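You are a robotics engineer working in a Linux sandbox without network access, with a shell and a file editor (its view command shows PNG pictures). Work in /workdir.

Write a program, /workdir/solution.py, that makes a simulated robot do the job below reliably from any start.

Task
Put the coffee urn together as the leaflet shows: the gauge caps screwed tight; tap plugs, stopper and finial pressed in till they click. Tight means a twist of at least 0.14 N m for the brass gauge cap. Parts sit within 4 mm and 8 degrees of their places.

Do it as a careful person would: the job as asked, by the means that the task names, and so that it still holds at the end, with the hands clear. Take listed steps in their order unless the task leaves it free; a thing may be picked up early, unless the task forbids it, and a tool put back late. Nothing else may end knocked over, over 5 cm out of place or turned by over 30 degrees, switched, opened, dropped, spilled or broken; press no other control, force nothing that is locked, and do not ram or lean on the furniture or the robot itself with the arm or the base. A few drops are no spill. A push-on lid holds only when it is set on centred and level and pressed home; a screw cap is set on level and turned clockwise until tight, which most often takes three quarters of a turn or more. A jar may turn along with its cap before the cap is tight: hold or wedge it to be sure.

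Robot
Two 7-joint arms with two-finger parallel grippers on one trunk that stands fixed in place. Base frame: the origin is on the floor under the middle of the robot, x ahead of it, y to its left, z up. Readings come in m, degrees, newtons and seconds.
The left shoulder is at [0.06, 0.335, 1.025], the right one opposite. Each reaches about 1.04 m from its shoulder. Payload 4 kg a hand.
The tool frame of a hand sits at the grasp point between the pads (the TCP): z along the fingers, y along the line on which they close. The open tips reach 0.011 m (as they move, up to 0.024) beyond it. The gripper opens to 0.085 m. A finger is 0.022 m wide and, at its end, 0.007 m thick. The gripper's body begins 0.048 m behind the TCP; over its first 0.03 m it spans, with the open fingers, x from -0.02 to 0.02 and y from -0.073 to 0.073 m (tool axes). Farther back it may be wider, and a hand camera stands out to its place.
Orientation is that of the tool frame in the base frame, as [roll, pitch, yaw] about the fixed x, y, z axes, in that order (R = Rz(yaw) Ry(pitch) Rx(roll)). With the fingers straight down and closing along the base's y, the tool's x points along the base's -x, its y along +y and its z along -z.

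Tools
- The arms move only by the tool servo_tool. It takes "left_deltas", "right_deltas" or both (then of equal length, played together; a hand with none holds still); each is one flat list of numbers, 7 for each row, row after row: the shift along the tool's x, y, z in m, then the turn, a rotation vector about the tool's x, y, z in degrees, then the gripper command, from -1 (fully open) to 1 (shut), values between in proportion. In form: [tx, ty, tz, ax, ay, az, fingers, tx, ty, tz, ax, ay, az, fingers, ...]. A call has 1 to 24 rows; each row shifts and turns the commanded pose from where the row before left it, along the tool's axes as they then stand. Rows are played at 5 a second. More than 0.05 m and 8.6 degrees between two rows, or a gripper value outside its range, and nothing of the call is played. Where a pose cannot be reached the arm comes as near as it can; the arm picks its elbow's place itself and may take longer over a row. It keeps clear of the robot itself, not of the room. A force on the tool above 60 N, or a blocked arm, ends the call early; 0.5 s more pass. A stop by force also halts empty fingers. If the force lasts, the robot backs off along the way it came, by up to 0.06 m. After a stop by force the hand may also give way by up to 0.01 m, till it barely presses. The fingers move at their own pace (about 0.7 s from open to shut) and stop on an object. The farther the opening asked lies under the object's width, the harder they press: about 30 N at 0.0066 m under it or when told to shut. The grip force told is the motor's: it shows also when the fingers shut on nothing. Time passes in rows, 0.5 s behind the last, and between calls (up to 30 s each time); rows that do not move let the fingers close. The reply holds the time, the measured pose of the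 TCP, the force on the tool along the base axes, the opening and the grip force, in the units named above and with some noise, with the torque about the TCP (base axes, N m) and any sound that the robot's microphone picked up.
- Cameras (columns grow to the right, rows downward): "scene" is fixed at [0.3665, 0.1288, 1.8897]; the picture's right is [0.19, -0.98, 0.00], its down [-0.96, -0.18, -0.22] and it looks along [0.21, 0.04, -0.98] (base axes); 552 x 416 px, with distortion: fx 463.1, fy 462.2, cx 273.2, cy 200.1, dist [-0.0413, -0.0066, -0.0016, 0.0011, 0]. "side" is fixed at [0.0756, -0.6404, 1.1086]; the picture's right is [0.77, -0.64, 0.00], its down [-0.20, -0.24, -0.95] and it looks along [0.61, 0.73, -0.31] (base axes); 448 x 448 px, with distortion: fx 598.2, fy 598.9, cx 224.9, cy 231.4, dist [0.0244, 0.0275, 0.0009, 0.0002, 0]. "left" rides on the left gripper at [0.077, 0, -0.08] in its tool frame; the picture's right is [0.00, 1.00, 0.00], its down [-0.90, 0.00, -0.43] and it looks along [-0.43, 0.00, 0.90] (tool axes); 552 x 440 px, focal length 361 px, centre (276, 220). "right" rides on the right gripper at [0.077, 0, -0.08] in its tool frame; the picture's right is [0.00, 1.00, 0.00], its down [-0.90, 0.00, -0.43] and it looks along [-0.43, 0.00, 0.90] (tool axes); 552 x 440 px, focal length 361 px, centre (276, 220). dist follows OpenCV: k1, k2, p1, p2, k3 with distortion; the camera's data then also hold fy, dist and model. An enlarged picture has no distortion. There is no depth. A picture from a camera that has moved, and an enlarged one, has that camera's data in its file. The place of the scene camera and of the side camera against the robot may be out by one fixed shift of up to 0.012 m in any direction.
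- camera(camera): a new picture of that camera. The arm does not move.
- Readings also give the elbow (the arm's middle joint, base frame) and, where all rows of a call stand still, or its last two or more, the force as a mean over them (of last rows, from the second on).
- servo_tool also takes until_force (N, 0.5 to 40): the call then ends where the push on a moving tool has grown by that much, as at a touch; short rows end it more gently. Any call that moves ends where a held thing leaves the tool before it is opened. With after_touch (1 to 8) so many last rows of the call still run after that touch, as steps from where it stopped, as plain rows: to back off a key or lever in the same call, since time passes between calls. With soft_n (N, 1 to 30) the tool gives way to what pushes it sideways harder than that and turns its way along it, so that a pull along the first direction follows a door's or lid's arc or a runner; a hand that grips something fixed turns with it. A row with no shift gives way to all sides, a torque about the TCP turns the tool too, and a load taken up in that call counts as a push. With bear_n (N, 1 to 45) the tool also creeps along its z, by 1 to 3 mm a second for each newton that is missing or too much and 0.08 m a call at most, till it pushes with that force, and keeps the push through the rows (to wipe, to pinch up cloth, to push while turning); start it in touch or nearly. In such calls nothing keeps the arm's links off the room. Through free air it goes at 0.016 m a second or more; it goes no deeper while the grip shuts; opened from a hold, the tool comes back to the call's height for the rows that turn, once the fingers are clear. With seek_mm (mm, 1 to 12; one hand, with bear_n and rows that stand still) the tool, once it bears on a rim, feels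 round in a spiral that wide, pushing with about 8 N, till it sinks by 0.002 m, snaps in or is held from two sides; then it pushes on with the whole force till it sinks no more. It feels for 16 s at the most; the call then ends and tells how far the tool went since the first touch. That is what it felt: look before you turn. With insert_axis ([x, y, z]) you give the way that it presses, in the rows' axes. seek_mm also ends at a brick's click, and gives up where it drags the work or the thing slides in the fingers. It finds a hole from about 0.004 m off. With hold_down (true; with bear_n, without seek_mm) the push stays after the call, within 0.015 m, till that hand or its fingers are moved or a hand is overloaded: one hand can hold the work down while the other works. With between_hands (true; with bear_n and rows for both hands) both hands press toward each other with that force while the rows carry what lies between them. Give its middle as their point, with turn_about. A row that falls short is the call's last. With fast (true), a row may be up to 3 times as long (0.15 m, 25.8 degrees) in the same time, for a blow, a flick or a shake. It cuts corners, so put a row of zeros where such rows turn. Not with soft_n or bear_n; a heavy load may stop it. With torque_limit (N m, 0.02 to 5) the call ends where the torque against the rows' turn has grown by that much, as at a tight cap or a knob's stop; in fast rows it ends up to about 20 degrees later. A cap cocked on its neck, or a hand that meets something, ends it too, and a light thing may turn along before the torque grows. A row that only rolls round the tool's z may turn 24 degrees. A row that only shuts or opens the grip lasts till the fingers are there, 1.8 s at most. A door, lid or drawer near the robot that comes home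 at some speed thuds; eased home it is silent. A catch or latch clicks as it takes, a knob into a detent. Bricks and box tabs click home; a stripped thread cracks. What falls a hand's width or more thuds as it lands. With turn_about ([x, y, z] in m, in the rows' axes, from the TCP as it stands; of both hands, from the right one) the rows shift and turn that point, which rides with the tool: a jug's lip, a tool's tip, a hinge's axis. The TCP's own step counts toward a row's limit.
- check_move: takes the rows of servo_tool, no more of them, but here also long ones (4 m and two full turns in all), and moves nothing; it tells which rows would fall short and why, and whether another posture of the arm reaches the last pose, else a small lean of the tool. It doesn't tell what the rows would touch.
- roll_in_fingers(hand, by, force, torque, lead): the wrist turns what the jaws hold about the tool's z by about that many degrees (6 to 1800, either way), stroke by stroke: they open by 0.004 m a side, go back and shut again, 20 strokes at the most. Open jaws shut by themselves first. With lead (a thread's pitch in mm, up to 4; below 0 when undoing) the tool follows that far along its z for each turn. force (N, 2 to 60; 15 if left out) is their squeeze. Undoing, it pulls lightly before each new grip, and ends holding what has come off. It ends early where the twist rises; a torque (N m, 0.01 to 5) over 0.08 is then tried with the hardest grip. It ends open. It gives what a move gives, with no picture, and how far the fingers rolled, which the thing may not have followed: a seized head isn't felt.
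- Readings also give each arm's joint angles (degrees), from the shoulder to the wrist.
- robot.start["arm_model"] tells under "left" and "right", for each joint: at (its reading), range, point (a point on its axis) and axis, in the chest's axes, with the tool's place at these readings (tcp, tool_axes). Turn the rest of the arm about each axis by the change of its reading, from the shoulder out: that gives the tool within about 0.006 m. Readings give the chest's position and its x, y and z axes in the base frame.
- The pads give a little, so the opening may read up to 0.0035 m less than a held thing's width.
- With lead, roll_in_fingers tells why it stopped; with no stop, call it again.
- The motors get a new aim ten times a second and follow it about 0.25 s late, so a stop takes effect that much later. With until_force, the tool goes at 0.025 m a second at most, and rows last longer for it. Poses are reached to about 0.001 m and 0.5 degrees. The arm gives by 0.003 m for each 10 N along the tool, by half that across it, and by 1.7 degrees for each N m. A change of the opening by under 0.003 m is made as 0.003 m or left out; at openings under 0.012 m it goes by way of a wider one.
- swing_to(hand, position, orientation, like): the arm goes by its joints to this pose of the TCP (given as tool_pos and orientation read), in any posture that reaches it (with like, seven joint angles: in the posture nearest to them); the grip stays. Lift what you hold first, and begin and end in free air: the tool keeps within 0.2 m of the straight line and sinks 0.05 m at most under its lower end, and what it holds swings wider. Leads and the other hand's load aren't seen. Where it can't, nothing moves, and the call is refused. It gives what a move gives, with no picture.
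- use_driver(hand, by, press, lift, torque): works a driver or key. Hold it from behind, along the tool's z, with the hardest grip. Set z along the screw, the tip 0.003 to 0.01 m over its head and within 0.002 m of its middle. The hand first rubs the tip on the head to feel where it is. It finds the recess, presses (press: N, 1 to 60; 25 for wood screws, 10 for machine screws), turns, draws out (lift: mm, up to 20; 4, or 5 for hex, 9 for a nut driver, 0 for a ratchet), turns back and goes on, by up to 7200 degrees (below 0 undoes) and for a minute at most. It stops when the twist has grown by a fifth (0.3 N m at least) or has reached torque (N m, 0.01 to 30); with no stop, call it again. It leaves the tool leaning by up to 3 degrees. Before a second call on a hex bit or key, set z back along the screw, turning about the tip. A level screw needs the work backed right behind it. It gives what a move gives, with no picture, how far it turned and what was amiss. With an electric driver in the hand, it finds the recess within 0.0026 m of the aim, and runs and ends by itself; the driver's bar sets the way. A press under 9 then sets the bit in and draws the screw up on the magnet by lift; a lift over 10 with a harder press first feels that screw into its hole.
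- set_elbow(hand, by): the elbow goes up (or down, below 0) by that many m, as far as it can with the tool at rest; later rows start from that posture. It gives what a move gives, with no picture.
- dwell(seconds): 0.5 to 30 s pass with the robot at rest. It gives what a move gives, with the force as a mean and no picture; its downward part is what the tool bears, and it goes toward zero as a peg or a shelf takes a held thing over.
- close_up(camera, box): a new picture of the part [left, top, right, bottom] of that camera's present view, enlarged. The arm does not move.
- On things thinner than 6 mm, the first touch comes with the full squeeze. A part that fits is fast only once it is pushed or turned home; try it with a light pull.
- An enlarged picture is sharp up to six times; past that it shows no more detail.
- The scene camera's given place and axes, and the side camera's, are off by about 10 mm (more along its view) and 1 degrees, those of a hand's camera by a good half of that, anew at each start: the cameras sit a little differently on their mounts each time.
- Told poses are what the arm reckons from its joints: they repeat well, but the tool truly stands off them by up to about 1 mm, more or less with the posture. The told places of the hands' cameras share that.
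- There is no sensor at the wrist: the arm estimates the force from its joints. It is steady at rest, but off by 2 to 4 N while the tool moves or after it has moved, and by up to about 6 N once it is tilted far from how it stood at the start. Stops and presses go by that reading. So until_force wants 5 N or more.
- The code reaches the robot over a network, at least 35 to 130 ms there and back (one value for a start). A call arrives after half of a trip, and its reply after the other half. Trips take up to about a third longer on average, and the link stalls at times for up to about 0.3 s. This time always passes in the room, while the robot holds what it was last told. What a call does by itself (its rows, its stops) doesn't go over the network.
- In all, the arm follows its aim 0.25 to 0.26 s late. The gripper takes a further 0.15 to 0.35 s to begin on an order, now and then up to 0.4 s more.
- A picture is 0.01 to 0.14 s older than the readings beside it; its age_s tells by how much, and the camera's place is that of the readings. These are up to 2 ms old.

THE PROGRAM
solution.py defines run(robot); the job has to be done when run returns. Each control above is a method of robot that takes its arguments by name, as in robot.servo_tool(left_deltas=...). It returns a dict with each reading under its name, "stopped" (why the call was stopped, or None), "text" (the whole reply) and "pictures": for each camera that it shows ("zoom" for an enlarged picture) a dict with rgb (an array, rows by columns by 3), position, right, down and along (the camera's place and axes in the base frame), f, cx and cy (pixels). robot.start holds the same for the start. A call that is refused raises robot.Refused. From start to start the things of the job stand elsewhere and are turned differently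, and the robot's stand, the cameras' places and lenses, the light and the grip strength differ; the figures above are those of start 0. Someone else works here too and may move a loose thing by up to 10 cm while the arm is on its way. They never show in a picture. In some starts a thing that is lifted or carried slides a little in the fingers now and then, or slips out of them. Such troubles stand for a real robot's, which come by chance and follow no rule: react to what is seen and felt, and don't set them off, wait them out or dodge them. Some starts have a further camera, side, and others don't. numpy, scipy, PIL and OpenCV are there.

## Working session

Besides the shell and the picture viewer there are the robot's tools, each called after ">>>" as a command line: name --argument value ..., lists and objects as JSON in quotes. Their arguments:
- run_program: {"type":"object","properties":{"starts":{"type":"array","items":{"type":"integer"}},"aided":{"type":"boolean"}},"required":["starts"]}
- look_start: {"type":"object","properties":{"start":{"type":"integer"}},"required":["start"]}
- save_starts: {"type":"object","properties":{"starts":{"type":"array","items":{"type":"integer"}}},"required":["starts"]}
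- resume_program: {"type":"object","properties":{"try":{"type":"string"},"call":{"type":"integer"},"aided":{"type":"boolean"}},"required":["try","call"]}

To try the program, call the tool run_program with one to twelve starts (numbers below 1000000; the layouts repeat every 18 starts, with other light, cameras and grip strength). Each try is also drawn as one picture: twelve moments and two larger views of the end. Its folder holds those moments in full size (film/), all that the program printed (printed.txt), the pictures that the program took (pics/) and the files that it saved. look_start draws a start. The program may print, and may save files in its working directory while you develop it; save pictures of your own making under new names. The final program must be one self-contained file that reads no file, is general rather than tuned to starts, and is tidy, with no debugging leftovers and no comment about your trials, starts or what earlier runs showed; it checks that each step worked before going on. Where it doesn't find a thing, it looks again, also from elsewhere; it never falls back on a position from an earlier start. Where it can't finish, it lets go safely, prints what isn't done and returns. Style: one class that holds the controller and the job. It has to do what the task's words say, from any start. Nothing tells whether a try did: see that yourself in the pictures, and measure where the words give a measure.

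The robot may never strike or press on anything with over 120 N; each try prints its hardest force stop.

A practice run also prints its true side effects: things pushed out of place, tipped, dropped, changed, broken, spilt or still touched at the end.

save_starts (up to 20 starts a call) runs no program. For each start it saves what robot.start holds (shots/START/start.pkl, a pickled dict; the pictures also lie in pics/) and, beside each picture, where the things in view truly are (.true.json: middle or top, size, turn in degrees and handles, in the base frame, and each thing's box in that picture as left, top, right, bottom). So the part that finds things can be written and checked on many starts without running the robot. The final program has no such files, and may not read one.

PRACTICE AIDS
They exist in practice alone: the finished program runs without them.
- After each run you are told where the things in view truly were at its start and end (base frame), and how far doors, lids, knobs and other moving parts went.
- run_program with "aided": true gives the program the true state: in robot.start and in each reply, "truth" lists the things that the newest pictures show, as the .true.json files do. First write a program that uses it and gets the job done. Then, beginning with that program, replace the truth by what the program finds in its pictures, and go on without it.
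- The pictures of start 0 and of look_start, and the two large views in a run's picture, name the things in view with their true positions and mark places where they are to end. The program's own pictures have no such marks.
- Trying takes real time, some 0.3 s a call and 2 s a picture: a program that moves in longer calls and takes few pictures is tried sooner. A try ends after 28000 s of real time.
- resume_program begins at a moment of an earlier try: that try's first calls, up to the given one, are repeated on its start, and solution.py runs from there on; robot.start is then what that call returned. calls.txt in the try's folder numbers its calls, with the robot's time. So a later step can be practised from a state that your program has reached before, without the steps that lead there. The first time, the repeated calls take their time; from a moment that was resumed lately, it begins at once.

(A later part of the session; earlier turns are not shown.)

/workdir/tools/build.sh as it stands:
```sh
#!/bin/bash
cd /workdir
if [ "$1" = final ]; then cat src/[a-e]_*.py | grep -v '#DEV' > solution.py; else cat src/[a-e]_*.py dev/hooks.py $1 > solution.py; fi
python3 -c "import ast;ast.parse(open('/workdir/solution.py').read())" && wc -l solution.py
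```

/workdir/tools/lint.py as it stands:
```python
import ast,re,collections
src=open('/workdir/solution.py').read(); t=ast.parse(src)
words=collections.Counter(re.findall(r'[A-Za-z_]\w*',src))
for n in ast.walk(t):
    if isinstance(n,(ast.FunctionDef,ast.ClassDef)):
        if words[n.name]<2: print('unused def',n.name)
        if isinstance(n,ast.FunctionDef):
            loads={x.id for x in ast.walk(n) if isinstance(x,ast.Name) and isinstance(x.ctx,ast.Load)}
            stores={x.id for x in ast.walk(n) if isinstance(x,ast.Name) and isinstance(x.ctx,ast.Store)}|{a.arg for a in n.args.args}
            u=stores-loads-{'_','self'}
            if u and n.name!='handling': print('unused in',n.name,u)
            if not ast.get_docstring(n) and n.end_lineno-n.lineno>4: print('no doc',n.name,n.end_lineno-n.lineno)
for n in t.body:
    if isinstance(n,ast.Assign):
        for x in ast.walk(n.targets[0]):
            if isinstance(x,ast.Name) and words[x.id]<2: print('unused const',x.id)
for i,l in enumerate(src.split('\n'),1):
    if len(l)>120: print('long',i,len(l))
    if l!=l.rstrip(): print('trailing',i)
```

```bash
cd /workdir && ls && tools/build.sh final && python3 tools/lint.py; wc src/*.py
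```

```text
dev
pics
runs
shots
solution.py
src
start0
tools
v
1873 solution.py
no doc pose_of 5
unused def run
no doc residuals 5
unused def __init__
no doc __init__ 14
unused in prepare {'_attempt'}
unused in withdraw {'_attempt'}
long 497 123
long 1034 123
   228   1462  10647 src/a_geometry.py
   279   2341  15666 src/b_models.py
   353   2460  18927 src/c_vision.py
   534   3437  30596 src/d_robot.py
   513   2820  27102 src/e_job.py
  1907  12520 102938 total
```

```bash
cd /workdir && cat src/a_geometry.py src/b_models.py
```

```text
"""Puts the coffee urn together as its leaflet shows.

The hands' cameras find each part by fitting a model of its edges to their pictures. A part is taken, measured in
the fingers, guided into its seat by sight and touch, and checked there before the next one follows.
All lengths are in millimetres and all angles in degrees, except in the calls to the robot.
"""
import functools
import itertools
import re
from types import SimpleNamespace

import cv2
import numpy as np
from numpy.linalg import inv as inverse
from scipy.optimize import least_squares
from scipy.spatial.transform import Rotation

UP = np.array([0.0, 0.0, 1.0])
NO_SHIFT = np.zeros((1, 3))


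# ---------------------------------------------------------------- poses (4 x 4 matrices, mm)

def pose_of(position=(0, 0, 0), rotation=None):
    pose = np.eye(4)
    pose[:3, 3] = position
    if rotation is not None:
        pose[:3, :3] = rotation
    return pose


def turned(degrees):
    """Rotation matrix of a rotation vector given in degrees."""
    return cv2.Rodrigues(np.radians(np.asarray(degrees, float)))[0]


def upright(x=0.0, y=0.0, z=0.0, yaw=0.0):
    return pose_of((x, y, z), turned(UP * yaw))


def nudged(pose, change, pivot=(0, 0, 0)):
    """The pose shifted and turned about a pivot, all six numbers along its own axes."""
    rotation = turned(change[3:])
    return pose @ pose_of(np.add(change[:3], pivot) - rotation @ pivot, rotation)


def shifted(pose, offset):
    return pose_of(offset) @ pose


def apply(pose, points):
    return np.asarray(points, float) @ pose[:3, :3].T + pose[:3, 3]


def yaw_of(pose):
    return np.degrees(np.arctan2(pose[1, 0], pose[0, 0]))


def lean_of(pose):
    return np.degrees(np.arccos(np.clip(pose[2, 2], -1, 1)))


def gap_between(a, b):
    """Distance (mm) and angle (degrees) from one pose to another."""
    turn = Rotation.from_matrix(a[:3, :3].T @ b[:3, :3])
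    return np.linalg.norm(a[:3, 3] - b[:3, 3]), np.degrees(turn.magnitude())


def squares(points):
    """The rows and columns of the points in a map of the floor with 400 by 400 squares of 5 mm."""
    return tuple(np.clip(points[:, :2].T / 5 + [[50], [200]], 0, 399).astype(int))


def hand_axes(heading, tilt):
    """Fingers down and tilted toward the heading, with the camera on the far, upper side."""
    return turned(UP * heading) @ turned((0, -tilt, 0)) @ np.diag([1.0, -1.0, -1.0])


def downward(tool):
    """Whether the fingers point down and close about level, as they have to near the table."""
    return tool[2, 2] < -0.4 and abs(tool[2, 1]) < 0.35


# ---------------------------------------------------------------- shapes

def shape(rings=(), bands=(), lines=(), sides=(), hull=(), tubes=(), boxes=(), colour=None, spots=()):
    """A thing in its own frame, with the origin under its middle and z up.

    Seen as edges: rings (z, radius[, x, y]), bands (rings that show only from the side), lines (from, to), and
    the outlines of round sides (z0, radius0, z1, radius1) and of a smooth body that spans the hull's points.
    Solid: tubes (z0, z1, outer, inner[, x, y]) and boxes (x0, x1, y0, y1, z0, z1).
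    The spots are points of its surface that show its colour.
    """
    def table(rows, width):
        return np.array([tuple(r) + (0,) * (width - len(r)) for r in rows], float).reshape(-1, width)
    bounds = [*boxes, *((x - r, x + r, y - r, y + r, z0, z1) for z0, z1, r, _, x, y in table(tubes, 6))]
    corners = [corner for box in bounds for corner in itertools.product(box[:2], box[2:4], box[4:])]
    return SimpleNamespace(rings=table(rings, 4), bands=table(bands, 4), lines=np.array(lines, float).reshape(-1, 2, 3),
                           sides=table(sides, 4), hull=table(hull, 3),
                           tubes=table(tubes, 6), boxes=table(boxes, 6), corners=table(corners, 3),
                           colour=colour, spots=table(spots, 3), warp=np.eye(4))


def altered(record, **changes):
    return SimpleNamespace(**{**vars(record), **changes})


def warped(form, warp):
    """How a shape looks once it is squeezed or turned (4 x 4) within its frame."""
    return altered(form, warp=warp, spots=apply(warp, form.spots))


def circle(z, radius, count=12):
    angles = np.arange(count) * 2 * np.pi / count
    return [(radius * np.cos(a), radius * np.sin(a), z) for a in angles]


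def frame(x0, x1, y0, y1, z):
    corners = [(x0, y0, z), (x1, y0, z), (x1, y1, z), (x0, y1, z)]
    return [(corners[i - 1], corners[i]) for i in range(4)]


def lathe(profile, bore=None, rings=(), **more):
    """A round thing from its profile of (z, radius) pairs; a bore is (z0, z1, radius)."""
    sides = [(*a, *b) for a, b in zip(profile, profile[1:]) if b[0] > a[0]]
    tubes = []
    for z0, r0, z1, r1 in sides:
        steps = np.linspace((z0, r0), (z1, r1), 2 + int(abs(r1 - r0) // 6))
        for (low, a), (high, b) in zip(steps, steps[1:]):
            hollow = bore is not None and bore[0] <= (low + high) / 2 <= bore[1]
            tubes.append((low, high, min(a, b), bore[2] if hollow else 0))
    mouths = [(z, bore[2]) for z in bore[:2]] if bore else []
    return shape(rings=[*profile, *mouths, *rings], sides=sides, tubes=tubes, **more)


def block(x, y, z0, z1):
    """The edges of a box that reaches x and y to either side."""
    return (frame(-x, x, -y, y, z0) + frame(-x, x, -y, y, z1)
            + [((a, b, z0), (a, b, z1)) for a in (-x, x) for b in (-y, y)])


def rounded(x, y, z0, z1, radius):
    """Points on the rounded corners of a box that reaches x and y to either side."""
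    ways = np.array([way for way in itertools.product((0, 1, 2), repeat=3) if 2 in way], float)
    corner = (x, y, (z1 - z0) / 2) + radius * (ways / np.linalg.norm(ways, axis=1, keepdims=True) - 1)
    return [point * signs + UP * (z0 + z1) / 2 for point in corner for signs in itertools.product((-1, 1), repeat=3)]


def edge_points(form, eye, spacing):
    """Points along the edges of a shape as seen from the eye, and the edges' directions."""
    points, directions, lines = [], [], list(form.lines)
    eye = apply(inverse(form.warp), eye)
    for z, radius, x, y in [*form.rings, *(form.bands if np.hypot(*eye[:2]) > 0.3 * abs(eye[2]) else ())]:
        count = int(np.clip(2 * np.pi * radius / spacing, 16, 120))
        angles = (np.arange(count) + 0.5) * 2 * np.pi / count
        points.append(np.c_[x + radius * np.cos(angles), y + radius * np.sin(angles), np.full(count, z)])
        directions.append(np.c_[-np.sin(angles), np.cos(angles), np.zeros(count)])
    if len(form.hull):
        rays = (form.hull - eye) @ np.linalg.svd(eye[None])[2].T
        rim = cv2.convexHull((1000 * rays[:, 1:] / rays[:, :1]).astype(np.float32), returnPoints=False)[:, 0]
        lines += zip(form.hull[rim], form.hull[np.roll(rim, 1)])
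    for z0, r0, z1, r1 in form.sides:
        cosine = (r0 + (r1 - r0) * (eye[2] - z0) / (z1 - z0)) / max(np.hypot(*eye[:2]), 1e-6)
        if abs(cosine) < 0.95:
            for a in np.arctan2(eye[1], eye[0]) + np.array([-1, 1]) * np.arccos(cosine):
                lines.append(np.array([(r * np.cos(a), r * np.sin(a), z) for z, r in ((z0, r0), (z1, r1))]))
    for start, end in lines:
        length = np.linalg.norm(end - start)
        along = (end - start) / length
        sight = (eye - start) / np.linalg.norm(eye - start)
        count = int(np.clip(length * np.linalg.norm(np.cross(along, sight)) / spacing + 0.5, 0, 50))
        points.append(start + np.outer((np.arange(count) + 0.5) / max(count, 1), end - start))
        directions.append(np.tile(along, (count, 1)))
    return apply(form.warp, np.vstack(points)), np.vstack(directions) @ form.warp[:3, :3].T


def hidden(form, points, eye, margin):
    """Which points the shape's solids, grown by the margin, hide from the eye."""
    points = apply(inverse(form.warp), points)
    rays = apply(inverse(form.warp), eye) - points
    rays = np.where(np.abs(rays) < 1e-9, 1e-9, rays)
    result = np.zeros(len(points), bool)
    for z0, z1, outer, inner, x, y in form.tubes:
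        ends = (np.array([[z0 - margin], [z1 + margin]]) - points[:, 2]) / rays[:, 2]
        first, last = np.maximum(ends.min(0), 0), np.minimum(ends.max(0), 1)
        flat, way = points[:, :2] - (x, y), rays[:, :2]
        nearest = np.clip(-(flat * way).sum(1) / (way * way).sum(1), first, last)
        radii = np.linalg.norm(flat + np.array([first, nearest, last])[..., None] * way, axis=2)
        result |= (first < last) & (radii[1] < outer + margin) & (radii.max(0) > (inner - margin) * (inner > 0))
    for box in form.boxes:
        ends = (np.array([box[0::2] - margin, box[1::2] + margin])[:, None] - points) / rays
        result |= np.maximum(ends.min(0).max(1), 0) < np.minimum(ends.max(0).min(1), 1)
    return result


def skin(form, spacing):
    """Points all over the surface of the shape's solids."""
    def spread(low, high):
        return np.linspace(low, high, 2 + int((high - low) // spacing))
    points = []
    for z0, z1, outer, _, x, y in form.tubes:
        points += [np.add(circle(z, outer, 8 + int(6 * outer // spacing)), (x, y, 0)) for z in spread(z0, z1)]
    for box in form.boxes:
        cells = np.stack(np.meshgrid(*(spread(*box[k:k + 2]) for k in (0, 2, 4))), -1).reshape(-1, 3)
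        points.append(cells[((cells == box[0::2]) | (cells == box[1::2])).any(1)])
    return np.vstack(points)


def gaps_to(form, points, within):
    """For each of the shape's solids its distance from the nearest point, below zero where one lies inside."""
    points = points[((points > form.corners.min(0) - within) & (points < form.corners.max(0) + within)).all(1)]
    if len(points) == 0:
        return []
    beyond = [np.maximum(box[0::2] - points, points - box[1::2]) for box in form.boxes]
    for z0, z1, outer, inner, x, y in form.tubes:
        radii = np.hypot(points[:, 0] - x, points[:, 1] - y)
        beyond.append(np.c_[np.maximum(radii - outer, inner - radii if inner else -outer),
                            np.maximum(z0 - points[:, 2], points[:, 2] - z1)])
    return [(np.linalg.norm(np.maximum(b, 0), axis=1) + np.minimum(b.max(1), 0)).min() for b in beyond]


def between(start, end, step, turn_step=8.0):
    """Poses in even steps along the straight way from start to end, the start left out."""
    turn = Rotation.from_matrix(start[:3, :3].T @ end[:3, :3]).as_rotvec(degrees=True)
    shift = end[:3, 3] - start[:3, 3]
    count = int(max(np.linalg.norm(shift) / step, np.linalg.norm(turn) / turn_step)) + 1
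    return [pose_of(start[:3, 3] + share * shift, start[:3, :3] @ turned(share * turn))
            for share in np.arange(1, count + 1) / count]


EDGE_CONTRAST = 0.035
EDGE_NOISE = 0.5

# Ranges of log(red / green), log(green / blue) and log(brightness), all against the table's white.
COLOURS = {
    'brass': ((0.08, 0.36), (0.35, 9), (-1.6, 9)), 'wood': ((0.08, 0.36), (0.2, 1.0), (-1.2, 9)),
    'orange': ((0.36, 1.0), (0.5, 9), (-1.4, 9)), 'red': ((0.85, 9), (-0.5, 1.0), (-1.4, 9)),
    'blue': ((-9, -0.1), (-9, -0.3), (-1.4, 9)), 'black': ((-9, 9), (-9, 9), (-9, -1.2)),
    'grey': ((-0.12, 0.12), (-0.2, 0.12), (-3, 9)), 'greenish': ((-0.4, -0.025), (-0.1, 0.4), (-1.4, 9)),
    'green': ((-0.4, -0.06), (-0.1, 0.4), (-1.4, 9))}


def tip_of(width):
    """How far the finger tips reach beyond the TCP at this opening."""
    return 24.3 - 57.15 + np.sqrt(57.15 ** 2 - (width / 2 - 6.2) ** 2)


def strip_border(width, inset):
    """Points round the light strip on each finger's side, so far inside its border."""
    border = [(y, z) for y in (1.8 + inset, 7.1 - inset) for z in range(-35, -14, 4)]
    border += [(y, inset - 37.25) for y in (3, 4, 5, 6)]
    return np.array([(10.5, side * (width / 2 + y), tip_of(width) + z) for y, z in border for side in (-1, 1)])


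def gripper_shape(width):
    """The fingers with their links, and the whole hand with its camera and wrist, in the tool frame."""
    tip, half = tip_of(width), width / 2
    finger = [(-10.8, 10.8, half, half + 7, tip - 37.5, tip), (-9, 9, half, half + 13, tip - 37.5, tip - 6),
              (-14, 14, half + 8, half + 20, tip - 42, tip - 28), (-14, 14, half + 3, half + 31, tip - 58, tip - 40),
              (-19, 19, 0, 62 + 0.13 * width, -100, -62), (-19, 19, half + 3, 48 + 0.25 * width, -66, tip - 56)]
    fingers = finger + [(x0, x1, -y1, -y0, z0, z1) for x0, x1, y0, y1, z0, z1 in finger]
    body = [(-20, 20, -38, 38, -100, -48), (-55, 38, -38, 38, -145, -83), (38, 99, -24, 24, -125, -83),
            (-46, 80, -46, 46, -180, -140), (-48, 48, -48, 48, -350, -180)]
    strip = [((y, -37), (y, -7)) for y in (1.8, 7.1)] + [((2, z), (6.5, z)) for z in (-37.25, -2.55)]
    lines = [[(10.5, side * (half + y), tip + z) for y, z in line] for line in strip for side in (-1, 1)]
    return shape(lines=lines, boxes=fingers), shape(boxes=fingers + body)


GAUGES = [(-94, 40), (-94, -40)]
TAPS = [(-150, 40), (-150, -40)]
FILLER = (0, -99)

URN = shape(
    rings=[(198, 76.4), (198, 73.2), (196.5, 71.55), (190, 57.8), (187.7, 55.7)]
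    + [(*ring, *at) for at in GAUGES for ring in ((195, 9.6), (195, 7.9), (193.6, 6.6), (116, 10.6), (116, 8.65))]
    + [(*ring, *at) for at in TAPS for ring in ((108, 12.2), (108, 7.65), (106.6, 6.56))]
    + [(*ring, *FILLER) for ring in ((186, 15), (186, 12.27), (184.6, 11.15))],
    lines=[((-190, -70, 0), (-190, 70, 0))] + [((-188, y, z), (-110, y, z)) for y in (-76.6, 76.6) for z in (0, 12)],
    tubes=[(0, 190, 75, 58), (190, 198, 76.4, 73.2), (151, 186, 15, 12.3, *FILLER)]
    + [(*tube, *at) for at in GAUGES for tube in ((183, 195, 9.6, 7.9), (167, 183, 11.6, 6.7), (92, 116, 10.6, 8.7))]
    + [(*tube, *at) for at in TAPS for tube in ((80, 108, 12.2, 7.7), (67, 80, 5, 0))],
    boxes=[(-190, -60, -76.6, 76.6, 0, 4), (-190, -109, 71.5, 76.6, 0, 12), (-190, -109, -76.6, -71.5, 0, 12),
           (-113, -109, -76.6, 76.6, 0, 12), (-140, -60, 34, 46, 88, 100), (-140, -60, -46, -34, 88, 100)])


def plug_shape(colour):
    return lathe([(0, 6), (18, 6), (18, 8.5), (22, 8.5)], hull=rounded(5.2, 17.6, 22.7, 41.6, 1.9),
                 boxes=[(-4.6, 4.6, -17, 17, 23.3, 41.2)], colour=colour,
                 spots=[(x, y, z) for y in (-12, -4, 4, 12) for x, z in ((0, 42), (-5.2, 33), (5.2, 33))])


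SHAPES = {
    'urn': URN,
    'rack': shape(lines=block(22.5, 100, 0, 25), boxes=[(-22.5, 22.5, -100, 100, 0, 25)], colour='wood',
                  spots=[(x, y, 25) for x in (-15, 15) for y in range(-90, 91, 20)]),
    'tray': shape(lines=block(70, 36, 0, 20) + frame(-67, 67, -33, 33, 20) + frame(-67, 67, -33, 33, 3),
                  boxes=[(-70, 70, -36, 36, 0, 3), (-70, 70, -36, -33, 0, 20), (-70, 70, 33, 36, 0, 20),
                         (-70, -67, -36, 36, 0, 20), (67, 70, -36, 36, 0, 20)],
                  colour='grey', spots=[(x, y, 3) for y in (-20, 0, 20) for x in (-50, -25, 0, 25, 50)]),
    'grid': shape(lines=block(32, 66, 0, 10), boxes=[(-32, 32, -66, 66, 0, 10), (-12, 12, -3, 3, 10, 28)],
                  colour='black', spots=[(x, y, 10) for x in (-29, 0, 29) for y in range(-63, 64, 21)]),
    'blue plug': plug_shape('blue'),
    'red plug': plug_shape('red'),
    'glass': lathe([(0.5, 5.9), (104, 5.9)], bands=[(z, 6.4) for z in (22, 37.5, 53, 68, 83)],
                   colour='greenish', spots=circle(105, 4.5, 8) + circle(95, 6, 6)),
    'seal': lathe([(0, 9.35), (9, 9.35)], bore=(0, 8.3, 6.5), colour='orange',
                  spots=circle(9, 8) + circle(4.5, 9.4)),
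    'cap': lathe([(0, 13.75), (26.3, 13.7), (28, 12.3)], bore=(0, 26, 10.3), colour='brass',
                 spots=circle(28, 8) + circle(14, 14) + circle(0, 12)),
    'stopper': lathe([(0, 10.2), (12, 10.4), (12, 15), (25, 15), (28, 12)], colour='black',
                     spots=circle(28, 8) + circle(19, 15) + circle(0, 6)),
    'pot': lathe([(0, 54), (100, 54), (100, 63), (103, 63), (103, 54), (120, 54)], bore=(3, 118.6, 50.5),
                 colour='grey', spots=circle(103, 59) + circle(3, 30)),
    'basket': lathe([(0, 46.8), (45, 47), (45, 55.85), (48, 55.85), (48, 47), (61, 47)], bore=(38, 59.8, 43.9),
                    rings=[(38, 36.7)], colour='brass', spots=circle(48, 53) + circle(25, 47)),
    'spreader': lathe([(0, 41.55), (2, 41.55), (2, 3.3), (7, 3.3), (7, 9), (23, 9), (25.5, 7)], colour='black',
                      spots=circle(25.5, 4, 6) + circle(16, 9, 6)),
    'lid': lathe([(0.5, 70), (35.8, 70), (52, 52), (62, 12.3), (78, 12.3), (80, 10.5), (80, 4), (90, 4)],
                 colour='black', spots=circle(80, 8, 6) + circle(70, 12.3, 6)),
    'finial': shape(rings=[(0, 9), (0, 4.5), (13, 9)], sides=[(0, 9, 13, 9)],
                    hull=[point for ring in ((13, 9), (19, 12.2), (26, 11.5), (33.8, 6), (37, 0))
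                          for point in circle(*ring, 20)],
                    tubes=[(0, 17, 9, 0), (17, 25, 11.3, 0), (18.5, 20, 12.1, 0), (25, 31, 7.5, 0), (31, 36, 2, 0)],
                    colour='brass', spots=circle(29, 9) + circle(7, 9.1)),
}
FALLEN_SHAPES = {**SHAPES, 'glass': altered(SHAPES['glass'], colour='green', spots=np.array(
    [spot for z in range(12, 100, 16) for spot in circle(z, 5.9, 7)]))}
COUNTS = {kind: 2 if kind in ('glass', 'seal', 'cap') else 1 for kind in SHAPES}
RACK_FEET = {'glass': 5, 'blue plug': 7, 'red plug': 7}
RACK_HOLES = {75: 'glass', 28: 'glass', -22: 'blue plug', -78: 'red plug'}
OBLONG = ('rack', 'tray', 'grid', 'blue plug', 'red plug')
WIDE = ('tray', 'grid', 'pot', 'basket', 'spreader', 'lid')
REVERSIBLE = ('glass', 'seal')
FLAT = ('tray', 'grid', 'spreader', 'lid')

# The angles from upright at which a part that has fallen over can come to rest.
LEANS = {'blue plug': (102,), 'red plug': (102,), 'glass': (90,), 'seal': (90,), 'cap': (90, 180),
         'stopper': (66, 90, 180), 'pot': (85,), 'basket': (79,), 'finial': (80,)}


def handling(width, low, back, tilts, entry, spots=((0, 0),), spare=(13, 7), lift=25, slide=0, short=0,
             clicks=False, squeeze=0):
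    """How a part is held and put in, in its own frame.

    The fingers close along its y on a spot of this width; the pads' lowest corner is at the height
    low, so far back from the spot. The hand's tilts and spare openings are listed best first. The
    part comes free after the lift, and meets its seat's guides at the entry height; where there is
    no room above the seat, it slides in from so far in front.
    """
    return SimpleNamespace(**locals())


HANDLING = {
    'tray': handling(3, 8, 10, (8, 0), 8, spots=((0, -34.5), (0, 34.5)), spare=(20, 12), slide=64, short=4.5),
    'grid': handling(6, 12, 2, (50,), 16, spare=(18, 12), slide=64),
    'blue plug': handling(36, 24, 3, (45,), 18, spare=(7,), lift=35, clicks=True),
    'red plug': handling(36, 24, 3, (45,), 18, spare=(7,), lift=35, clicks=True),
    'glass': handling(12, 94, 1.5, (35, 25, 45), 92, lift=35),
    'seal': handling(18.7, 1, 2, (22, 30, 40), 13, squeeze=13),
    'cap': handling(27.6, 12, 4, (25, 35, 45), 16),
    'stopper': handling(29.6, 13.5, 3, (30, 40, 20), 12, clicks=True),
    'pot': handling(5, 105, 6, (30, 40, 20), 104, spots=((0, 52.2), (0, -52.2)), spare=(17,)),
    'basket': handling(3.5, 50, 4, (30, 40, 20), 45, spots=((0, 45.5), (0, -45.5)), spare=(17,)),
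    'spreader': handling(18, 9, 5, (20, 30), 23),
    'lid': handling(24.6, 64, 2, (35, 45, 25), 38),
    'finial': handling(24.5, 10, 2, (35, 45, 25, 55), 11, clicks=True),
}

# Where a small part may be held just to move it: the height, the width there, and the turn of the line of closing.
ACROSS, SIDEWAYS, ENDWAYS = (0, 0, 0), (0, 0, 90), (90, 0, 0)
PLUG_HOLDS = [(23, 36, ACROSS), (34, 11.2, SIDEWAYS), (6, 12, ACROSS), (21, 42, ENDWAYS)]
PASSING_HOLDS = {
    'blue plug': PLUG_HOLDS, 'red plug': PLUG_HOLDS, 'glass': [(height, 12, ACROSS) for height in (52, 78, 26)],
    'seal': [(4.5, 18.7, ACROSS), (4.5, 9, ENDWAYS)], 'cap': [(14, 27.6, ACROSS), (14, 28, ENDWAYS)],
    'stopper': [(18, 29.6, ACROSS), (14, 28, ENDWAYS)], 'finial': [(19, 24.5, ACROSS), (18.5, 37, ENDWAYS)]}

# The leaflet's steps in their order: the part, what it goes on, and its seat there.
LEAFLET = [
    ('tray', 'urn', upright(-150, 0, 4, -90)), ('grid', 'tray', upright(0, 0, 4, 90)),
    ('blue plug', 'urn', upright(*TAPS[0], 90)), ('red plug', 'urn', upright(*TAPS[1], 90)),
    *((kind, 'urn', upright(*at, z)) for kind, z in (('glass', 103), ('seal', 195), ('cap', 190)) for at in GAUGES),
    ('stopper', 'urn', upright(*FILLER, 174)), ('pot', 'urn', upright(z=90)), ('basket', 'urn', upright(z=165)),
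    ('spreader', 'urn', upright(z=203)), ('lid', 'urn', upright(z=190)), ('finial', 'lid', upright(z=80)),
]
GRIP_SLACK = 2.2
TRIES_ASIDE = [(0, 0, 0), (0, 0, 0), (-2, 0, 0), (2, 0, 0), (0, 2, 0), (0, -2, 0)]
CAP_TRAVEL = 4
CAP_LEAST_TURN = 500
CAP_PITCH = 1.5
CAP_TORQUE = 0.28

TABLE = SimpleNamespace(x=(490, 960), y=(-350, 680), z=720)
LEAFLET_STAND = shape(boxes=[(0, 10, -225, 225, 0, 290)]), pose_of((865, 510, TABLE.z), turned((0, 34, 0)))
MIDDLE = 110
SHOULDERS = {'left': np.array([60, 335, 1025]), 'right': np.array([60, -335, 1025])}
SIDES = {'left': 1, 'right': -1}
EASY_POSTURE = [0, 20, 0, 100, 0, 50, 0]
FREE_HEIGHT = 1120

# Viewpoints over a hand's half of the table: x, distance from the middle, height, heading and tilt.
VIEWPOINTS = [(600, 275, 490, 0, 30), (620, 0, 500, 0, 30), (760, 260, 460, 0, 25), (660, 400, 440, -60, 40),
              (520, 250, 440, 0, 25), (780, 60, 480, -10, 32)]

# The loose things in the order of the search, and the likeness from which each is taken as found.
SURE = {'grid': 0.6, 'basket': 0.5, 'pot': 0.42, 'lid': 0.38, 'spreader': 0.42, 'tray': 0.38, 'rack': 0.38,
        'blue plug': 0.33, 'red plug': 0.33, 'glass': 0.17, 'stopper': 0.45, 'cap': 0.4, 'finial': 0.5, 'seal': 0.45}
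SURE_FALLEN = 0.3
RIVALS = {'cap': [('finial', -0.15)], 'finial': [('cap', 0.15)]}


@functools.lru_cache(maxsize=None)
def hand_skin(width):
    return skin(gripper_shape(width)[1], 6)


@functools.lru_cache(maxsize=None)
def skin_of(kind):
    return skin(SHAPES[kind], 5)


@functools.lru_cache(maxsize=None)
def middle_of(kind):
    return UP * skin_of(kind)[:, 2].max() / 2


@functools.lru_cache(maxsize=None)
def radius_of(kind):
    return np.linalg.norm(skin_of(kind) - middle_of(kind), axis=1).max()


def search_step(kind):
    """The step (mm) of a first search for a part that may lie in any way."""
    return 2.8 if kind == 'glass' else np.clip(radius_of(kind) / 9, 2.2, 4.5)


def orientations(kind):
    """Rotations that cover the ways in which a part may lie, near enough to one another for a first search."""
    apart = np.degrees(2.4 * search_step(kind) / radius_of(kind))
    most, tilt = (30, 15) if kind in FLAT else (90 if kind in REVERSIBLE else 180, apart)
    for lean in np.linspace(0, most, int(np.ceil(most / tilt)) + 1):
        for heading in np.linspace(0, 2 * np.pi, 1 + int(360 * np.sin(np.radians(lean)) / tilt), endpoint=False):
            for spin in np.arange(0, 180, apart) if kind in OBLONG else [0]:
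                yield turned((lean * np.cos(heading), lean * np.sin(heading), 0)) @ turned(UP * spin)


@functools.lru_cache(maxsize=None)
def rests(kind):
    """The leans and poses in which a part rests on a level floor, with its middle over the origin."""
    found = []
    for lean, spin in itertools.product((0, *LEANS.get(kind, ())), (0, 180)):
        rotation = turned((0, lean, 0)) @ turned(UP * spin)
        position = -rotation[0] @ middle_of(kind), 0, -(skin_of(kind) @ rotation[2]).min()
        found.append((lean, pose_of(position, rotation)))
    return found


def swing_of(kind, pose):
    """The turn about the vertical (degrees) that moves a part's ends by a millimetre; zero if no turn shows."""
    if kind not in OBLONG and abs(pose[2, 2]) > 0.95:
        return 0.0
    return np.degrees(1 / np.hypot(*pose[:2, :3] @ (skin_of(kind) - middle_of(kind)).T).max())


def flipped(kind, pose):
    return nudged(pose, (0, 0, 0, 0, 180, 0), middle_of(kind))


def spins(kind, pose):
    """The poses in which a part looks the same as in this one."""
    poses = [pose]
    if kind in REVERSIBLE and lean_of(pose) > 45:
        poses.append(flipped(kind, pose))
    return [pose @ upright(yaw=yaw) for pose in poses for yaw in range(0, 360, 180 if kind in OBLONG else 15)]


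def passing_holds(kind):
    """Holds just for moving a small part: cost, the tool's axes, the spot, the width there and how much it may differ.

    A round part may also be held askew, where it turns in the closing fingers.
    """
    for rank, (height, width, turn) in enumerate(PASSING_HOLDS[kind]):
        for tilt in range(-180, 180, 15) if turn != ENDWAYS or kind in OBLONG else (90,):
            yield 6 * rank, turned(turn) @ hand_axes(0, tilt), UP * height, width, GRIP_SLACK
    for skew, tilt in itertools.product((-66, -45, -22, 22, 45, 66), (90, 65, 115)):
        axes, middle = turned((skew, 0, 0)) @ hand_axes(0, tilt), middle_of(kind)
        span = (skin_of(kind) - middle) @ axes[:, 1]
        if kind not in RACK_FEET:
            yield 25, axes, middle + axes[:, 1] * (span.min() + span.max()) / 2, np.ptp(span), 14


def grips(kind, final):
    """Ways to hold a part, with the tool's pose in the part's frame; only the final ones can put it in its seat."""
    how = HANDLING[kind]

    def grip(cost, axes, spot, on_pad, width=how.width, slack=GRIP_SLACK):
        pose = pose_of(spot - axes @ np.add(on_pad, UP * tip_of(width)), axes)
        return SimpleNamespace(cost=cost, pose=pose, width=width, slack=slack, squeeze=how.squeeze * (width > how.squeeze))

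    for rank, tilt in enumerate(how.tilts):
        for x, y in how.spots:
            yield grip(1.5 * rank, hand_axes(0, tilt), (x - how.back, y, how.low), (-11, 0, 0))
    for cost, depth in () if kind in WIDE else ((40, 7), (43, 4.3), (46, 1.5)):
        for tilt in (90, 75) if final else ():
            yield grip(cost + (90 - tilt) / 5, hand_axes(0, tilt), UP * (how.low + 11), -UP * depth)
        for (extra, axes, spot, *size), edge in () if final else itertools.product(passing_holds(kind), (0, -7, 7)):
            lean = min((lean for lean, rest in rests(kind) if downward(rest[:3, :3] @ axes)), default=np.inf)
            yield grip(cost + extra + lean / 2 + abs(edge), axes, spot, (edge, 0, -depth), *size)
```

```bash
cd /workdir && cat src/c_vision.py
```

```text
# ---------------------------------------------------------------- finding shapes in pictures

def developed(rgb, white):
    """A picture's tones for finding edges, and its hues. The fourth tone is the faint green by which glass shows."""
    logs = np.log((cv2.GaussianBlur(rgb.astype(np.float32), (0, 0), 0.7) + 6) / (white + 6))
    hues = np.dstack([logs[..., 0] - logs[..., 1], logs[..., 1] - logs[..., 2], logs.max(2)])
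    green = np.clip(-0.03 - hues[..., 0], 0, 0.08) * np.clip(hues[..., 2] + 1.4, 0, 1)
    tone = np.dstack([np.sqrt(rgb / 255 + 0.01), 2 * green]).astype(np.float32)
    return dict(rgb=rgb, hues=hues, tone=tone, smooth=cv2.GaussianBlur(tone, (0, 0), 0.7), fields={})


def eye_of(view):
    return apply(view.tool, view.mount[:3, 3])


def pixels(view, pose, points):
    seen = apply(inverse(view.tool @ view.mount) @ pose, points)
    return view.centre + view.f * seen[..., :2] / np.maximum(seen[..., 2:], 1.0)


def pixel_size(view, pose):
    """Millimetres for a pixel at the place of the pose."""
    return max(apply(inverse(view.tool @ view.mount), pose[:3, 3])[2], 60.0) / view.f


def sample(image, places):
    """The image at places (..., ..., 2); zero outside it."""
    return cv2.remap(image, (places - 0.5).astype(np.float32), None, cv2.INTER_LINEAR)


def framed(view, places, margin):
    """Which places lie inside the picture by the margin."""
    return ((places > margin) & (places < np.subtract(view.rgb.shape[1::-1], margin))).all(-1)


def screened(points, eye, others, margin):
    """Which points any of the others, given as (shape, pose) and grown by the margin, hide from the eye."""
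    result = np.zeros(len(points), bool)
    for form, pose in others:
        result |= hidden(form, apply(inverse(pose), points), apply(inverse(pose), eye), margin)
    return result


def in_sight(view, form, pose, points, others):
    """Which points of the shape show in the picture; others are (shape, pose) that may hide them."""
    screens = [(form, pose), (view.gripper, view.tool), *others]
    return framed(view, pixels(view, pose, points), 4) & ~screened(apply(pose, points), eye_of(view), screens, -0.4)


def outline(view, form, pose, spacing, others=()):
    """The edge points of the shape that show in the picture, and their normals there."""
    eye = apply(inverse(pose), eye_of(view))
    points, directions = edge_points(form, eye, spacing)
    seen = in_sight(view, form, pose, points, others)
    points, directions = points[seen], directions[seen]
    along = pixels(view, pose, points + 0.1 * directions) - pixels(view, pose, points)
    along /= np.linalg.norm(along, axis=1, keepdims=True) + 1e-12
    return points, along[:, ::-1] * (1, -1)


def edge_field(view, step):
    """Edge direction (as a doubled angle) times a saturating strength, for a search in steps of so many pixels."""
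    step = round(max(step, 0.7) * 2) / 2
    if step not in view.fields:
        sigma = max(0.7, step / 3)
        tone = cv2.GaussianBlur(view.tone, (0, 0), sigma)
        gx, gy = (cv2.Sobel(tone, cv2.CV_32F, dx, 1 - dx, scale=(sigma + 0.5) / 8) for dx in (1, 0))
        xx, yy, xy = ((a * b).sum(2) for a, b in ((gx, gx), (gy, gy), (gx, gy)))
        field = np.dstack([xx - yy, 2 * xy]) / (xx + yy + EDGE_CONTRAST ** 2)[..., None]
        view.fields[step] = cv2.GaussianBlur(field, (0, 0), step / 2.5)
    return view.fields[step]


def match(view, form, pose, shifts, step, others=()):
    """How well the picture's edges agree with the shape at the pose, for each shift along its axes."""
    scale = pixel_size(view, pose)
    points, normals = outline(view, form, pose, max(2 * step, 4 * scale), others)
    if len(points) < 12:
        return np.zeros(len(shifts))
    doubled = np.c_[normals[:, 0] ** 2 - normals[:, 1] ** 2, 2 * normals[:, 0] * normals[:, 1]]
    found = sample(edge_field(view, step / scale), pixels(view, pose, points + shifts[:, None]))
    return np.einsum('snk,nk->s', found, doubled) / len(points)


def colour_mask(view, colour):
    """One where the picture shows the colour, zero elsewhere."""
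    if colour not in view.fields:
        low, high = np.array(COLOURS[colour]).T
        view.fields[colour] = ((view.hues > low) & (view.hues < high)).all(2).astype(np.float32)
    return view.fields[colour]


def tint(view, form, pose, shifts, others=()):
    """The share of the shape's spots that show its colour, for each shift along its axes."""
    spots = form.spots[in_sight(view, form, pose, form.spots, others)]
    if len(spots) == 0:
        return np.ones(len(shifts))
    return sample(colour_mask(view, form.colour), pixels(view, pose, spots + shifts[:, None])).mean(1)


def agreement(view, form, pose, shifts, step, others=()):
    """How well edges and colours together bear out the shape, for each shift along its axes."""
    return match(view, form, pose, shifts, step, others) * (1 + tint(view, form, pose, shifts, others))


def grid(reach, step):
    """Shifts up to the reach along each of three axes."""
    axes = [np.arange(-(r // step), r // step + 1) * step for r in reach]
    return np.stack(np.meshgrid(*axes), -1).reshape(-1, 3).astype(float)


def best_first(scored):
    return sorted(scored, key=lambda item: -item[0])


def scan(view, form, anchors, shifts, step, others=(), peaks=1):
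    """The likeliest poses of the shape around each anchor (shifts along the base's axes), the best first."""
    found = []
    for anchor in anchors:
        own = shifts @ anchor[:3, :3]
        share = tint(view, form, anchor, own, others)
        own, share = own[share > 0.4], share[share > 0.4]
        scores = match(view, form, anchor, own, step, others) * share if len(own) else share
        for _ in range(peaks):
            if scores.max(initial=0) > 0:
                best = own[scores.argmax()]
                found.append((scores.max(), anchor @ pose_of(best)))
                scores[np.linalg.norm(own - best, axis=1) < 15] = 0
    return best_first(found)


def home_in(view, form, pose, reach, step, turn=(0, 0, 0), others=(), pivot=(0, 0, 0)):
    """The best pose within a reach along the shape's axes and a turn either way, in ever finer steps."""
    reach, turn = np.array(reach, float), np.array(turn, float)
    size = np.linalg.norm(edge_points(form, UP * 1000, 6)[0] - pivot, axis=1).max()
    while True:
        shifts, turn_step = grid(reach, step), np.degrees(1.5 * step / size)
        count = int(np.linalg.norm(turn) / turn_step + 0.5)
        trials = [nudged(pose, np.r_[0, 0, 0, turn * k / max(count, 1)], pivot) for k in range(-count, count + 1)]
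        scores = np.array([agreement(view, form, trial, shifts, step, others) for trial in trials])
        best, shift = np.unravel_index(scores.argmax(), scores.shape)
        pose = trials[best] @ pose_of(shifts[shift])
        if step < 1.5 * pixel_size(view, pose) or step < 0.7:
            return pose
        turn *= min(1, turn_step / (np.linalg.norm(turn) + 1e-9))
        reach, step = np.minimum(reach, 1.01 * step), step / 2


def likeness(view, form, pose, others=()):
    """From 0 to 1: how well the picture's edges and colours bear out the shape at this pose."""
    edges = match(view, form, pose, NO_SHIFT, max(1.5 * pixel_size(view, pose), 0.6), others)[0]
    return edges * min(1.0, 0.1 + 1.3 * tint(view, form, pose, NO_SHIFT, others)[0])


def share_in_sight(view, form, pose, others=()):
    """The share of the shape's edges that neither the picture's border nor another thing hides."""
    eye = apply(inverse(pose), eye_of(view))
    points = edge_points(form, eye, 4)[0]
    return in_sight(view, form, pose, points, others).sum() / max((~hidden(form, points, eye, -0.4)).sum(), 1)


def nearest_edges(view, form, pose, reach, others=()):
    """For each edge point of the shape, the clearest edge of the picture within reach (mm) across it."""
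    scale = pixel_size(view, pose)
    points, normals = outline(view, form, pose, 4 * scale, others)
    if len(points) == 0:
        return SimpleNamespace(points=points, normals=normals, places=normals, scale=scale)
    places = pixels(view, pose, points)
    width = max(1.5, reach / scale)
    offsets = np.arange(-width - 1, width + 1.01, 0.5)
    across = places[:, None] + offsets[:, None] * normals[:, None]
    along = (normals[:, ::-1] * (1, -1))[:, None]
    profile = sum(sample(view.smooth, across + k * along) for k in (-1.5, 0, 1.5)) / 3
    slope, offsets = np.linalg.norm(profile[:, 2:] - profile[:, :-2], axis=2), offsets[1:-1]
    before, here, after = slope[:, :-2], slope[:, 1:-1], slope[:, 2:]
    merit = np.where((here >= before) & (here > after), here, 0) * np.exp(-(offsets[1:-1] / width) ** 2)
    best = np.arange(len(points)), merit.argmax(1)
    bend = before[best] - 2 * here[best] + after[best] - 1e-9
    offset = offsets[1:-1][best[1]] + np.clip(0.25 * (before[best] - after[best]) / bend, -0.25, 0.25)
    clear = merit.max(1) > 0.6 * EDGE_CONTRAST
    return SimpleNamespace(points=points[clear], normals=normals[clear], scale=scale,
                           places=(places + offset[:, None] * normals)[clear])


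def misfit(view, pose, edges):
    """Millimetres by which each edge point lies beside its edge in the picture."""
    return ((pixels(view, pose, edges.points) - edges.places) * edges.normals).sum(1) * edges.scale


def robust_step(residuals, values, spreads, tolerance):
    """One outlier-proof least-squares step; each value is drawn toward zero by its spread."""
    start = residuals(values)
    free = np.flatnonzero(spreads)
    slopes = np.array([residuals(values + 0.01 * np.eye(len(values))[k]) - start for k in free]).T / 0.01
    prior = 1 / np.asarray(spreads, float)[free] ** 2
    change = np.zeros(len(free))
    for _ in range(8):
        weights = 1 / (1 + ((start + slopes @ change) / tolerance) ** 2) ** 2 / EDGE_NOISE ** 2
        change = -np.linalg.solve((slopes.T * weights) @ slopes + np.diag(prior),
                                  slopes.T @ (weights * start) + prior * values[free])
    values = values.copy()
    values[free] += change
    return values


def refine(views, form, pose, spreads, others=(), pivot=(0, 0, 0), reaches=(1.0, 0.7, 0.5)):
    """The pose fitted to the edges in the pictures; the spreads tell how freely it may shift and turn."""
    def misfits(change):
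        return np.concatenate([misfit(view, nudged(pose, change, pivot), own) for view, own in zip(views, edges)])

    change = np.zeros(6)
    for reach in reaches:
        edges = [nearest_edges(view, form, nudged(pose, change, pivot), reach, others) for view in views]
        if sum(len(own.points) for own in edges) < 8:
            return pose
        change = robust_step(misfits, change, spreads, max(reach, 1.5 * edges[0].scale) / 2)
    return nudged(pose, change, pivot)


def find_fingers(views, width):
    """The pose in which the fingers appear in the first view, by their light strips in all views laid over it."""
    view = altered(views[0], smooth=np.mean([view.smooth for view in views], 0))
    light, pose, sight = view.smooth[..., :3].mean(2), view.tool, view.mount[:3, 2]

    def contrast(trial, shifts, inset):
        inside, outside = (pixels(view, trial, strip_border(width, way) + shifts[:, None]) for way in (inset, -inset))
        steps, seen = np.clip(sample(light, inside) - sample(light, outside), -0.1, 0.1), framed(view, outside, 2)
        return np.where(seen, steps, 0.05).mean(1)

    for reach, step, inset, turns in (((20, 18, 27), 1.5, 1.8, [0]), ((4, 4, 4), 0.5, 1.0, np.arange(-2, 2.1, 0.5)),
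                                      ((1.5, 1.5, 1.5), 0.25, 0.4, np.arange(-0.6, 0.7, 0.2))):
        shifts = grid(reach, step)
        trials = [nudged(pose, np.r_[0, 0, 0, sight * turn]) for turn in turns]
        scores = np.array([contrast(trial, shifts, inset) for trial in trials])
        best, shift = np.unravel_index(scores.argmax(), scores.shape)
        pose = trials[best] @ pose_of(shifts[shift])
    return refine([altered(view, gripper=shape())], view.gripper, pose, [3, 3, 3, 1, 1, 1], reaches=(0.7, 0.5, 0.4))


def fit_in_fingers(view, form, known, others, wide):
    """The pose of a held part that may have slid since it was known, and its likeness."""
    spot = apply(inverse(known) @ view.tool, (0, 0, 12))
    sight = spot - apply(inverse(known) @ view.tool, view.mount[:3, 3])
    sight /= np.linalg.norm(sight)
    across = np.cross(sight, (0, 1, 0))
    if wide:
        sway = 2.0 if abs(spot[1]) > 20 else 0.3
        spreads = [2, 0.4, 2, sway, 1.5, sway]
        starts = [home_in(view, form, known, (6, 0, 7.5), 1.5, (0, 0, 0), others, spot),
                  home_in(view, form, known, (4, 0, 4), 2, (3.5 * sway, 0, 0), others, spot)]
    else:
        spreads = [2, 0.4, 2, 0.3, 0.4, 0]
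        shifts = np.outer(np.arange(-7, 7.1, 0.5), across)
        starts = [known @ pose_of(shifts[agreement(view, form, known, shifts, 1, others).argmax()])]
    fits = [refine([view], form, pose, spreads, others, spot) for pose in (known, *starts)]
    qualities = [likeness(view, form, pose, others) - 0.04 * (pose is not fits[0]) for pose in fits]
    pose = fits[np.argmax(qualities)]
    if not wide:  # A small part's size in the picture tells too little of its distance.
        pose = pose @ pose_of(sight * (sight @ (apply(inverse(pose) @ known, spot) - spot)))
    return pose, max(qualities)


def triangulate(first, second, form, pose, depths, others=()):
    """The pose as fitted in the first view, moved along the line of sight to where the second bears it out best."""
    sight = pose[:3, 3] - eye_of(first)
    trials = [shifted(pose, sight / sight[2] * depth) for depth in depths]
    fits = [refine([second], form, trial, [0.4, 0.4, 0.1, 0, 0, 0], others, reaches=(0.5,)) for trial in trials]
    qualities = [likeness(second, form, fit, others) for fit in fits]
    return trials[np.argmax(qualities)], max(qualities)


def grid_sits(view, tray, pose, others):
    """Whether the black grid shows at this pose, with the tray's bright rim uncovered on all four sides of it."""
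    black, shifts = colour_mask(view, 'black'), grid((2, 2, 0), 0.5)[:, None]
    covered = [sample(black, pixels(view, tray, np.linspace(*side, 16)[4:-4] + shifts)).mean(1).min()
               for side in frame(-68.5, 68.5, -34.5, 34.5, 20)]
    print('   rims', covered, tint(view, SHAPES['grid'], pose, np.zeros((1, 3)), others)[0])  #DEV
    return max(covered) < 0.6 and tint(view, SHAPES['grid'], pose, NO_SHIFT, others)[0] > 0.7


def plausibility(views, kind, pose, shifts, step, floor):
    """The views' agreement with a part for each shift along its axes, less where it would sink into the floor."""
    sunk = floor - 2 - apply(pose, skin_of(kind))[:, 2].min() - shifts @ pose[2, :3]
    return sum(agreement(view, FALLEN_SHAPES[kind], pose, shifts, step) for view in views) - 0.04 * np.maximum(sunk, 0)


def climb(views, kind, pose, floor):
    """A part's pose, shifted and turned freely in ever finer steps for as long as the views bear it out better."""
    axes = np.eye(3)[:3 if kind in OBLONG else 2]
    step, swing = search_step(kind), np.degrees(1 / radius_of(kind))
    for _ in range(25):
        shifts, turns = grid((step,) * 3, step), np.r_[[(0, 0, 0)], axes, -axes] * step * swing
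        trials = [nudged(pose, np.r_[0, 0, 0, turn], middle_of(kind)) for turn in turns]
        scores = np.array([plausibility(views, kind, trial, shifts, 1.5 * step, floor) for trial in trials])
        best, shift = np.unravel_index(scores.argmax(), scores.shape)
        if scores.max() > scores[0, len(shifts) // 2] + 0.005:
            pose = trials[best] @ pose_of(shifts[shift])
        elif step < 1:
            break
        else:
            step /= 2
    spreads = np.r_[1, 1, 1, swing * axes.sum(0)]
    return refine(views, SHAPES[kind], pose, spreads, pivot=middle_of(kind))


def resting_guesses(views, kind, point, floor):
    """Scored poses of a part at rest on the floor, near the first view's line of sight through a point."""
    eye, step, guesses = eye_of(views[0]), search_step(kind), []
    for (_, rest), yaw in itertools.product(rests(kind), range(0, 360, 12)):
        spot = eye + (point - eye) * (floor + apply(rest, middle_of(kind))[2] - eye[2]) / (point[2] - eye[2])
        pose = upright(*spot[:2], floor, yaw) @ rest
        shifts = grid((2 * step, 2 * step, 0), step / 1.5) @ pose[:3, :3]
        scores = plausibility(views, kind, pose, shifts, step, floor)
        guesses.append((scores.max(), pose @ pose_of(shifts[scores.argmax()])))
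    return guesses


def fit_freely(views, kind, guesses, floor):
    """Poses that two views bear out, from scored guesses that lack the depth in the first."""
    fits = []
    for score, pose in guesses:
        sight = middle_of(kind) - apply(inverse(pose), eye_of(views[0]))
        shifts = np.outer(np.arange(-1, 1, 0.03) * (radius_of(kind) + 15), sight / np.linalg.norm(sight))
        scores = plausibility(views[1:], kind, pose, shifts, search_step(kind), floor) / 2
        fits.append((score + scores.max(), pose @ pose_of(shifts[scores.argmax()])))
    resting = resting_guesses(views, kind, apply(guesses[0][1], middle_of(kind)), floor)
    return [climb(views, kind, pose, floor) for _, pose in best_first(fits)[:8] + best_first(resting)[:3]]


def calibrate(views, urn_poses, fingers):
    """The camera's true seat on the hand and the urn's pose, from how the urn and the fingers appeared."""
    urn_marks = np.array(circle(198, 75, 4) + [(*at, z) for at in GAUGES for z in (116, 195)]
                         + [(*at, 108) for at in TAPS] + [(*FILLER, 186)])
    finger_marks = np.array([(10, y, z) for y in (-46, 46) for z in (-15, 8)])
    told, first = views[0].mount, upright(*urn_poses[0][:3, 3], yaw_of(urn_poses[0]))
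    # The unknowns: shift and turn of the camera, shift and turn of the urn, and a roll of the fingers' fit.
    spreads = np.array([7, 7, 7, 0.8, 0.8, 0.8, 30, 30, 30, 0.1, 0.1, 10, 0.1])

    def errors(view, mount, pose, appeared, marks):
        change = pixels(altered(view, mount=mount), pose, marks) - pixels(view, appeared, marks)
        return change.ravel() * pixel_size(view, appeared @ pose_of(marks.mean(0)))

    def residuals(values):
        mount, urn = nudged(told, values[:6]), nudged(first, values[6:12])
        rolled = nudged(fingers, np.r_[0, 0, 0, told[:3, 2] * values[12]], finger_marks.mean(0))
        return np.concatenate([errors(view, mount, urn, pose, urn_marks) for view, pose in zip(views, urn_poses)]
                              + 3 * [4 * errors(views[0], mount, views[0].tool, rolled, finger_marks)]
                              + [0.5 * values / spreads])

    fit = least_squares(residuals, np.zeros(13), loss='soft_l1', f_scale=1.0)
    return nudged(told, fit.x[:6]), nudged(first, fit.x[6:12]), np.sqrt(np.mean(fit.fun[:-13] ** 2))
```

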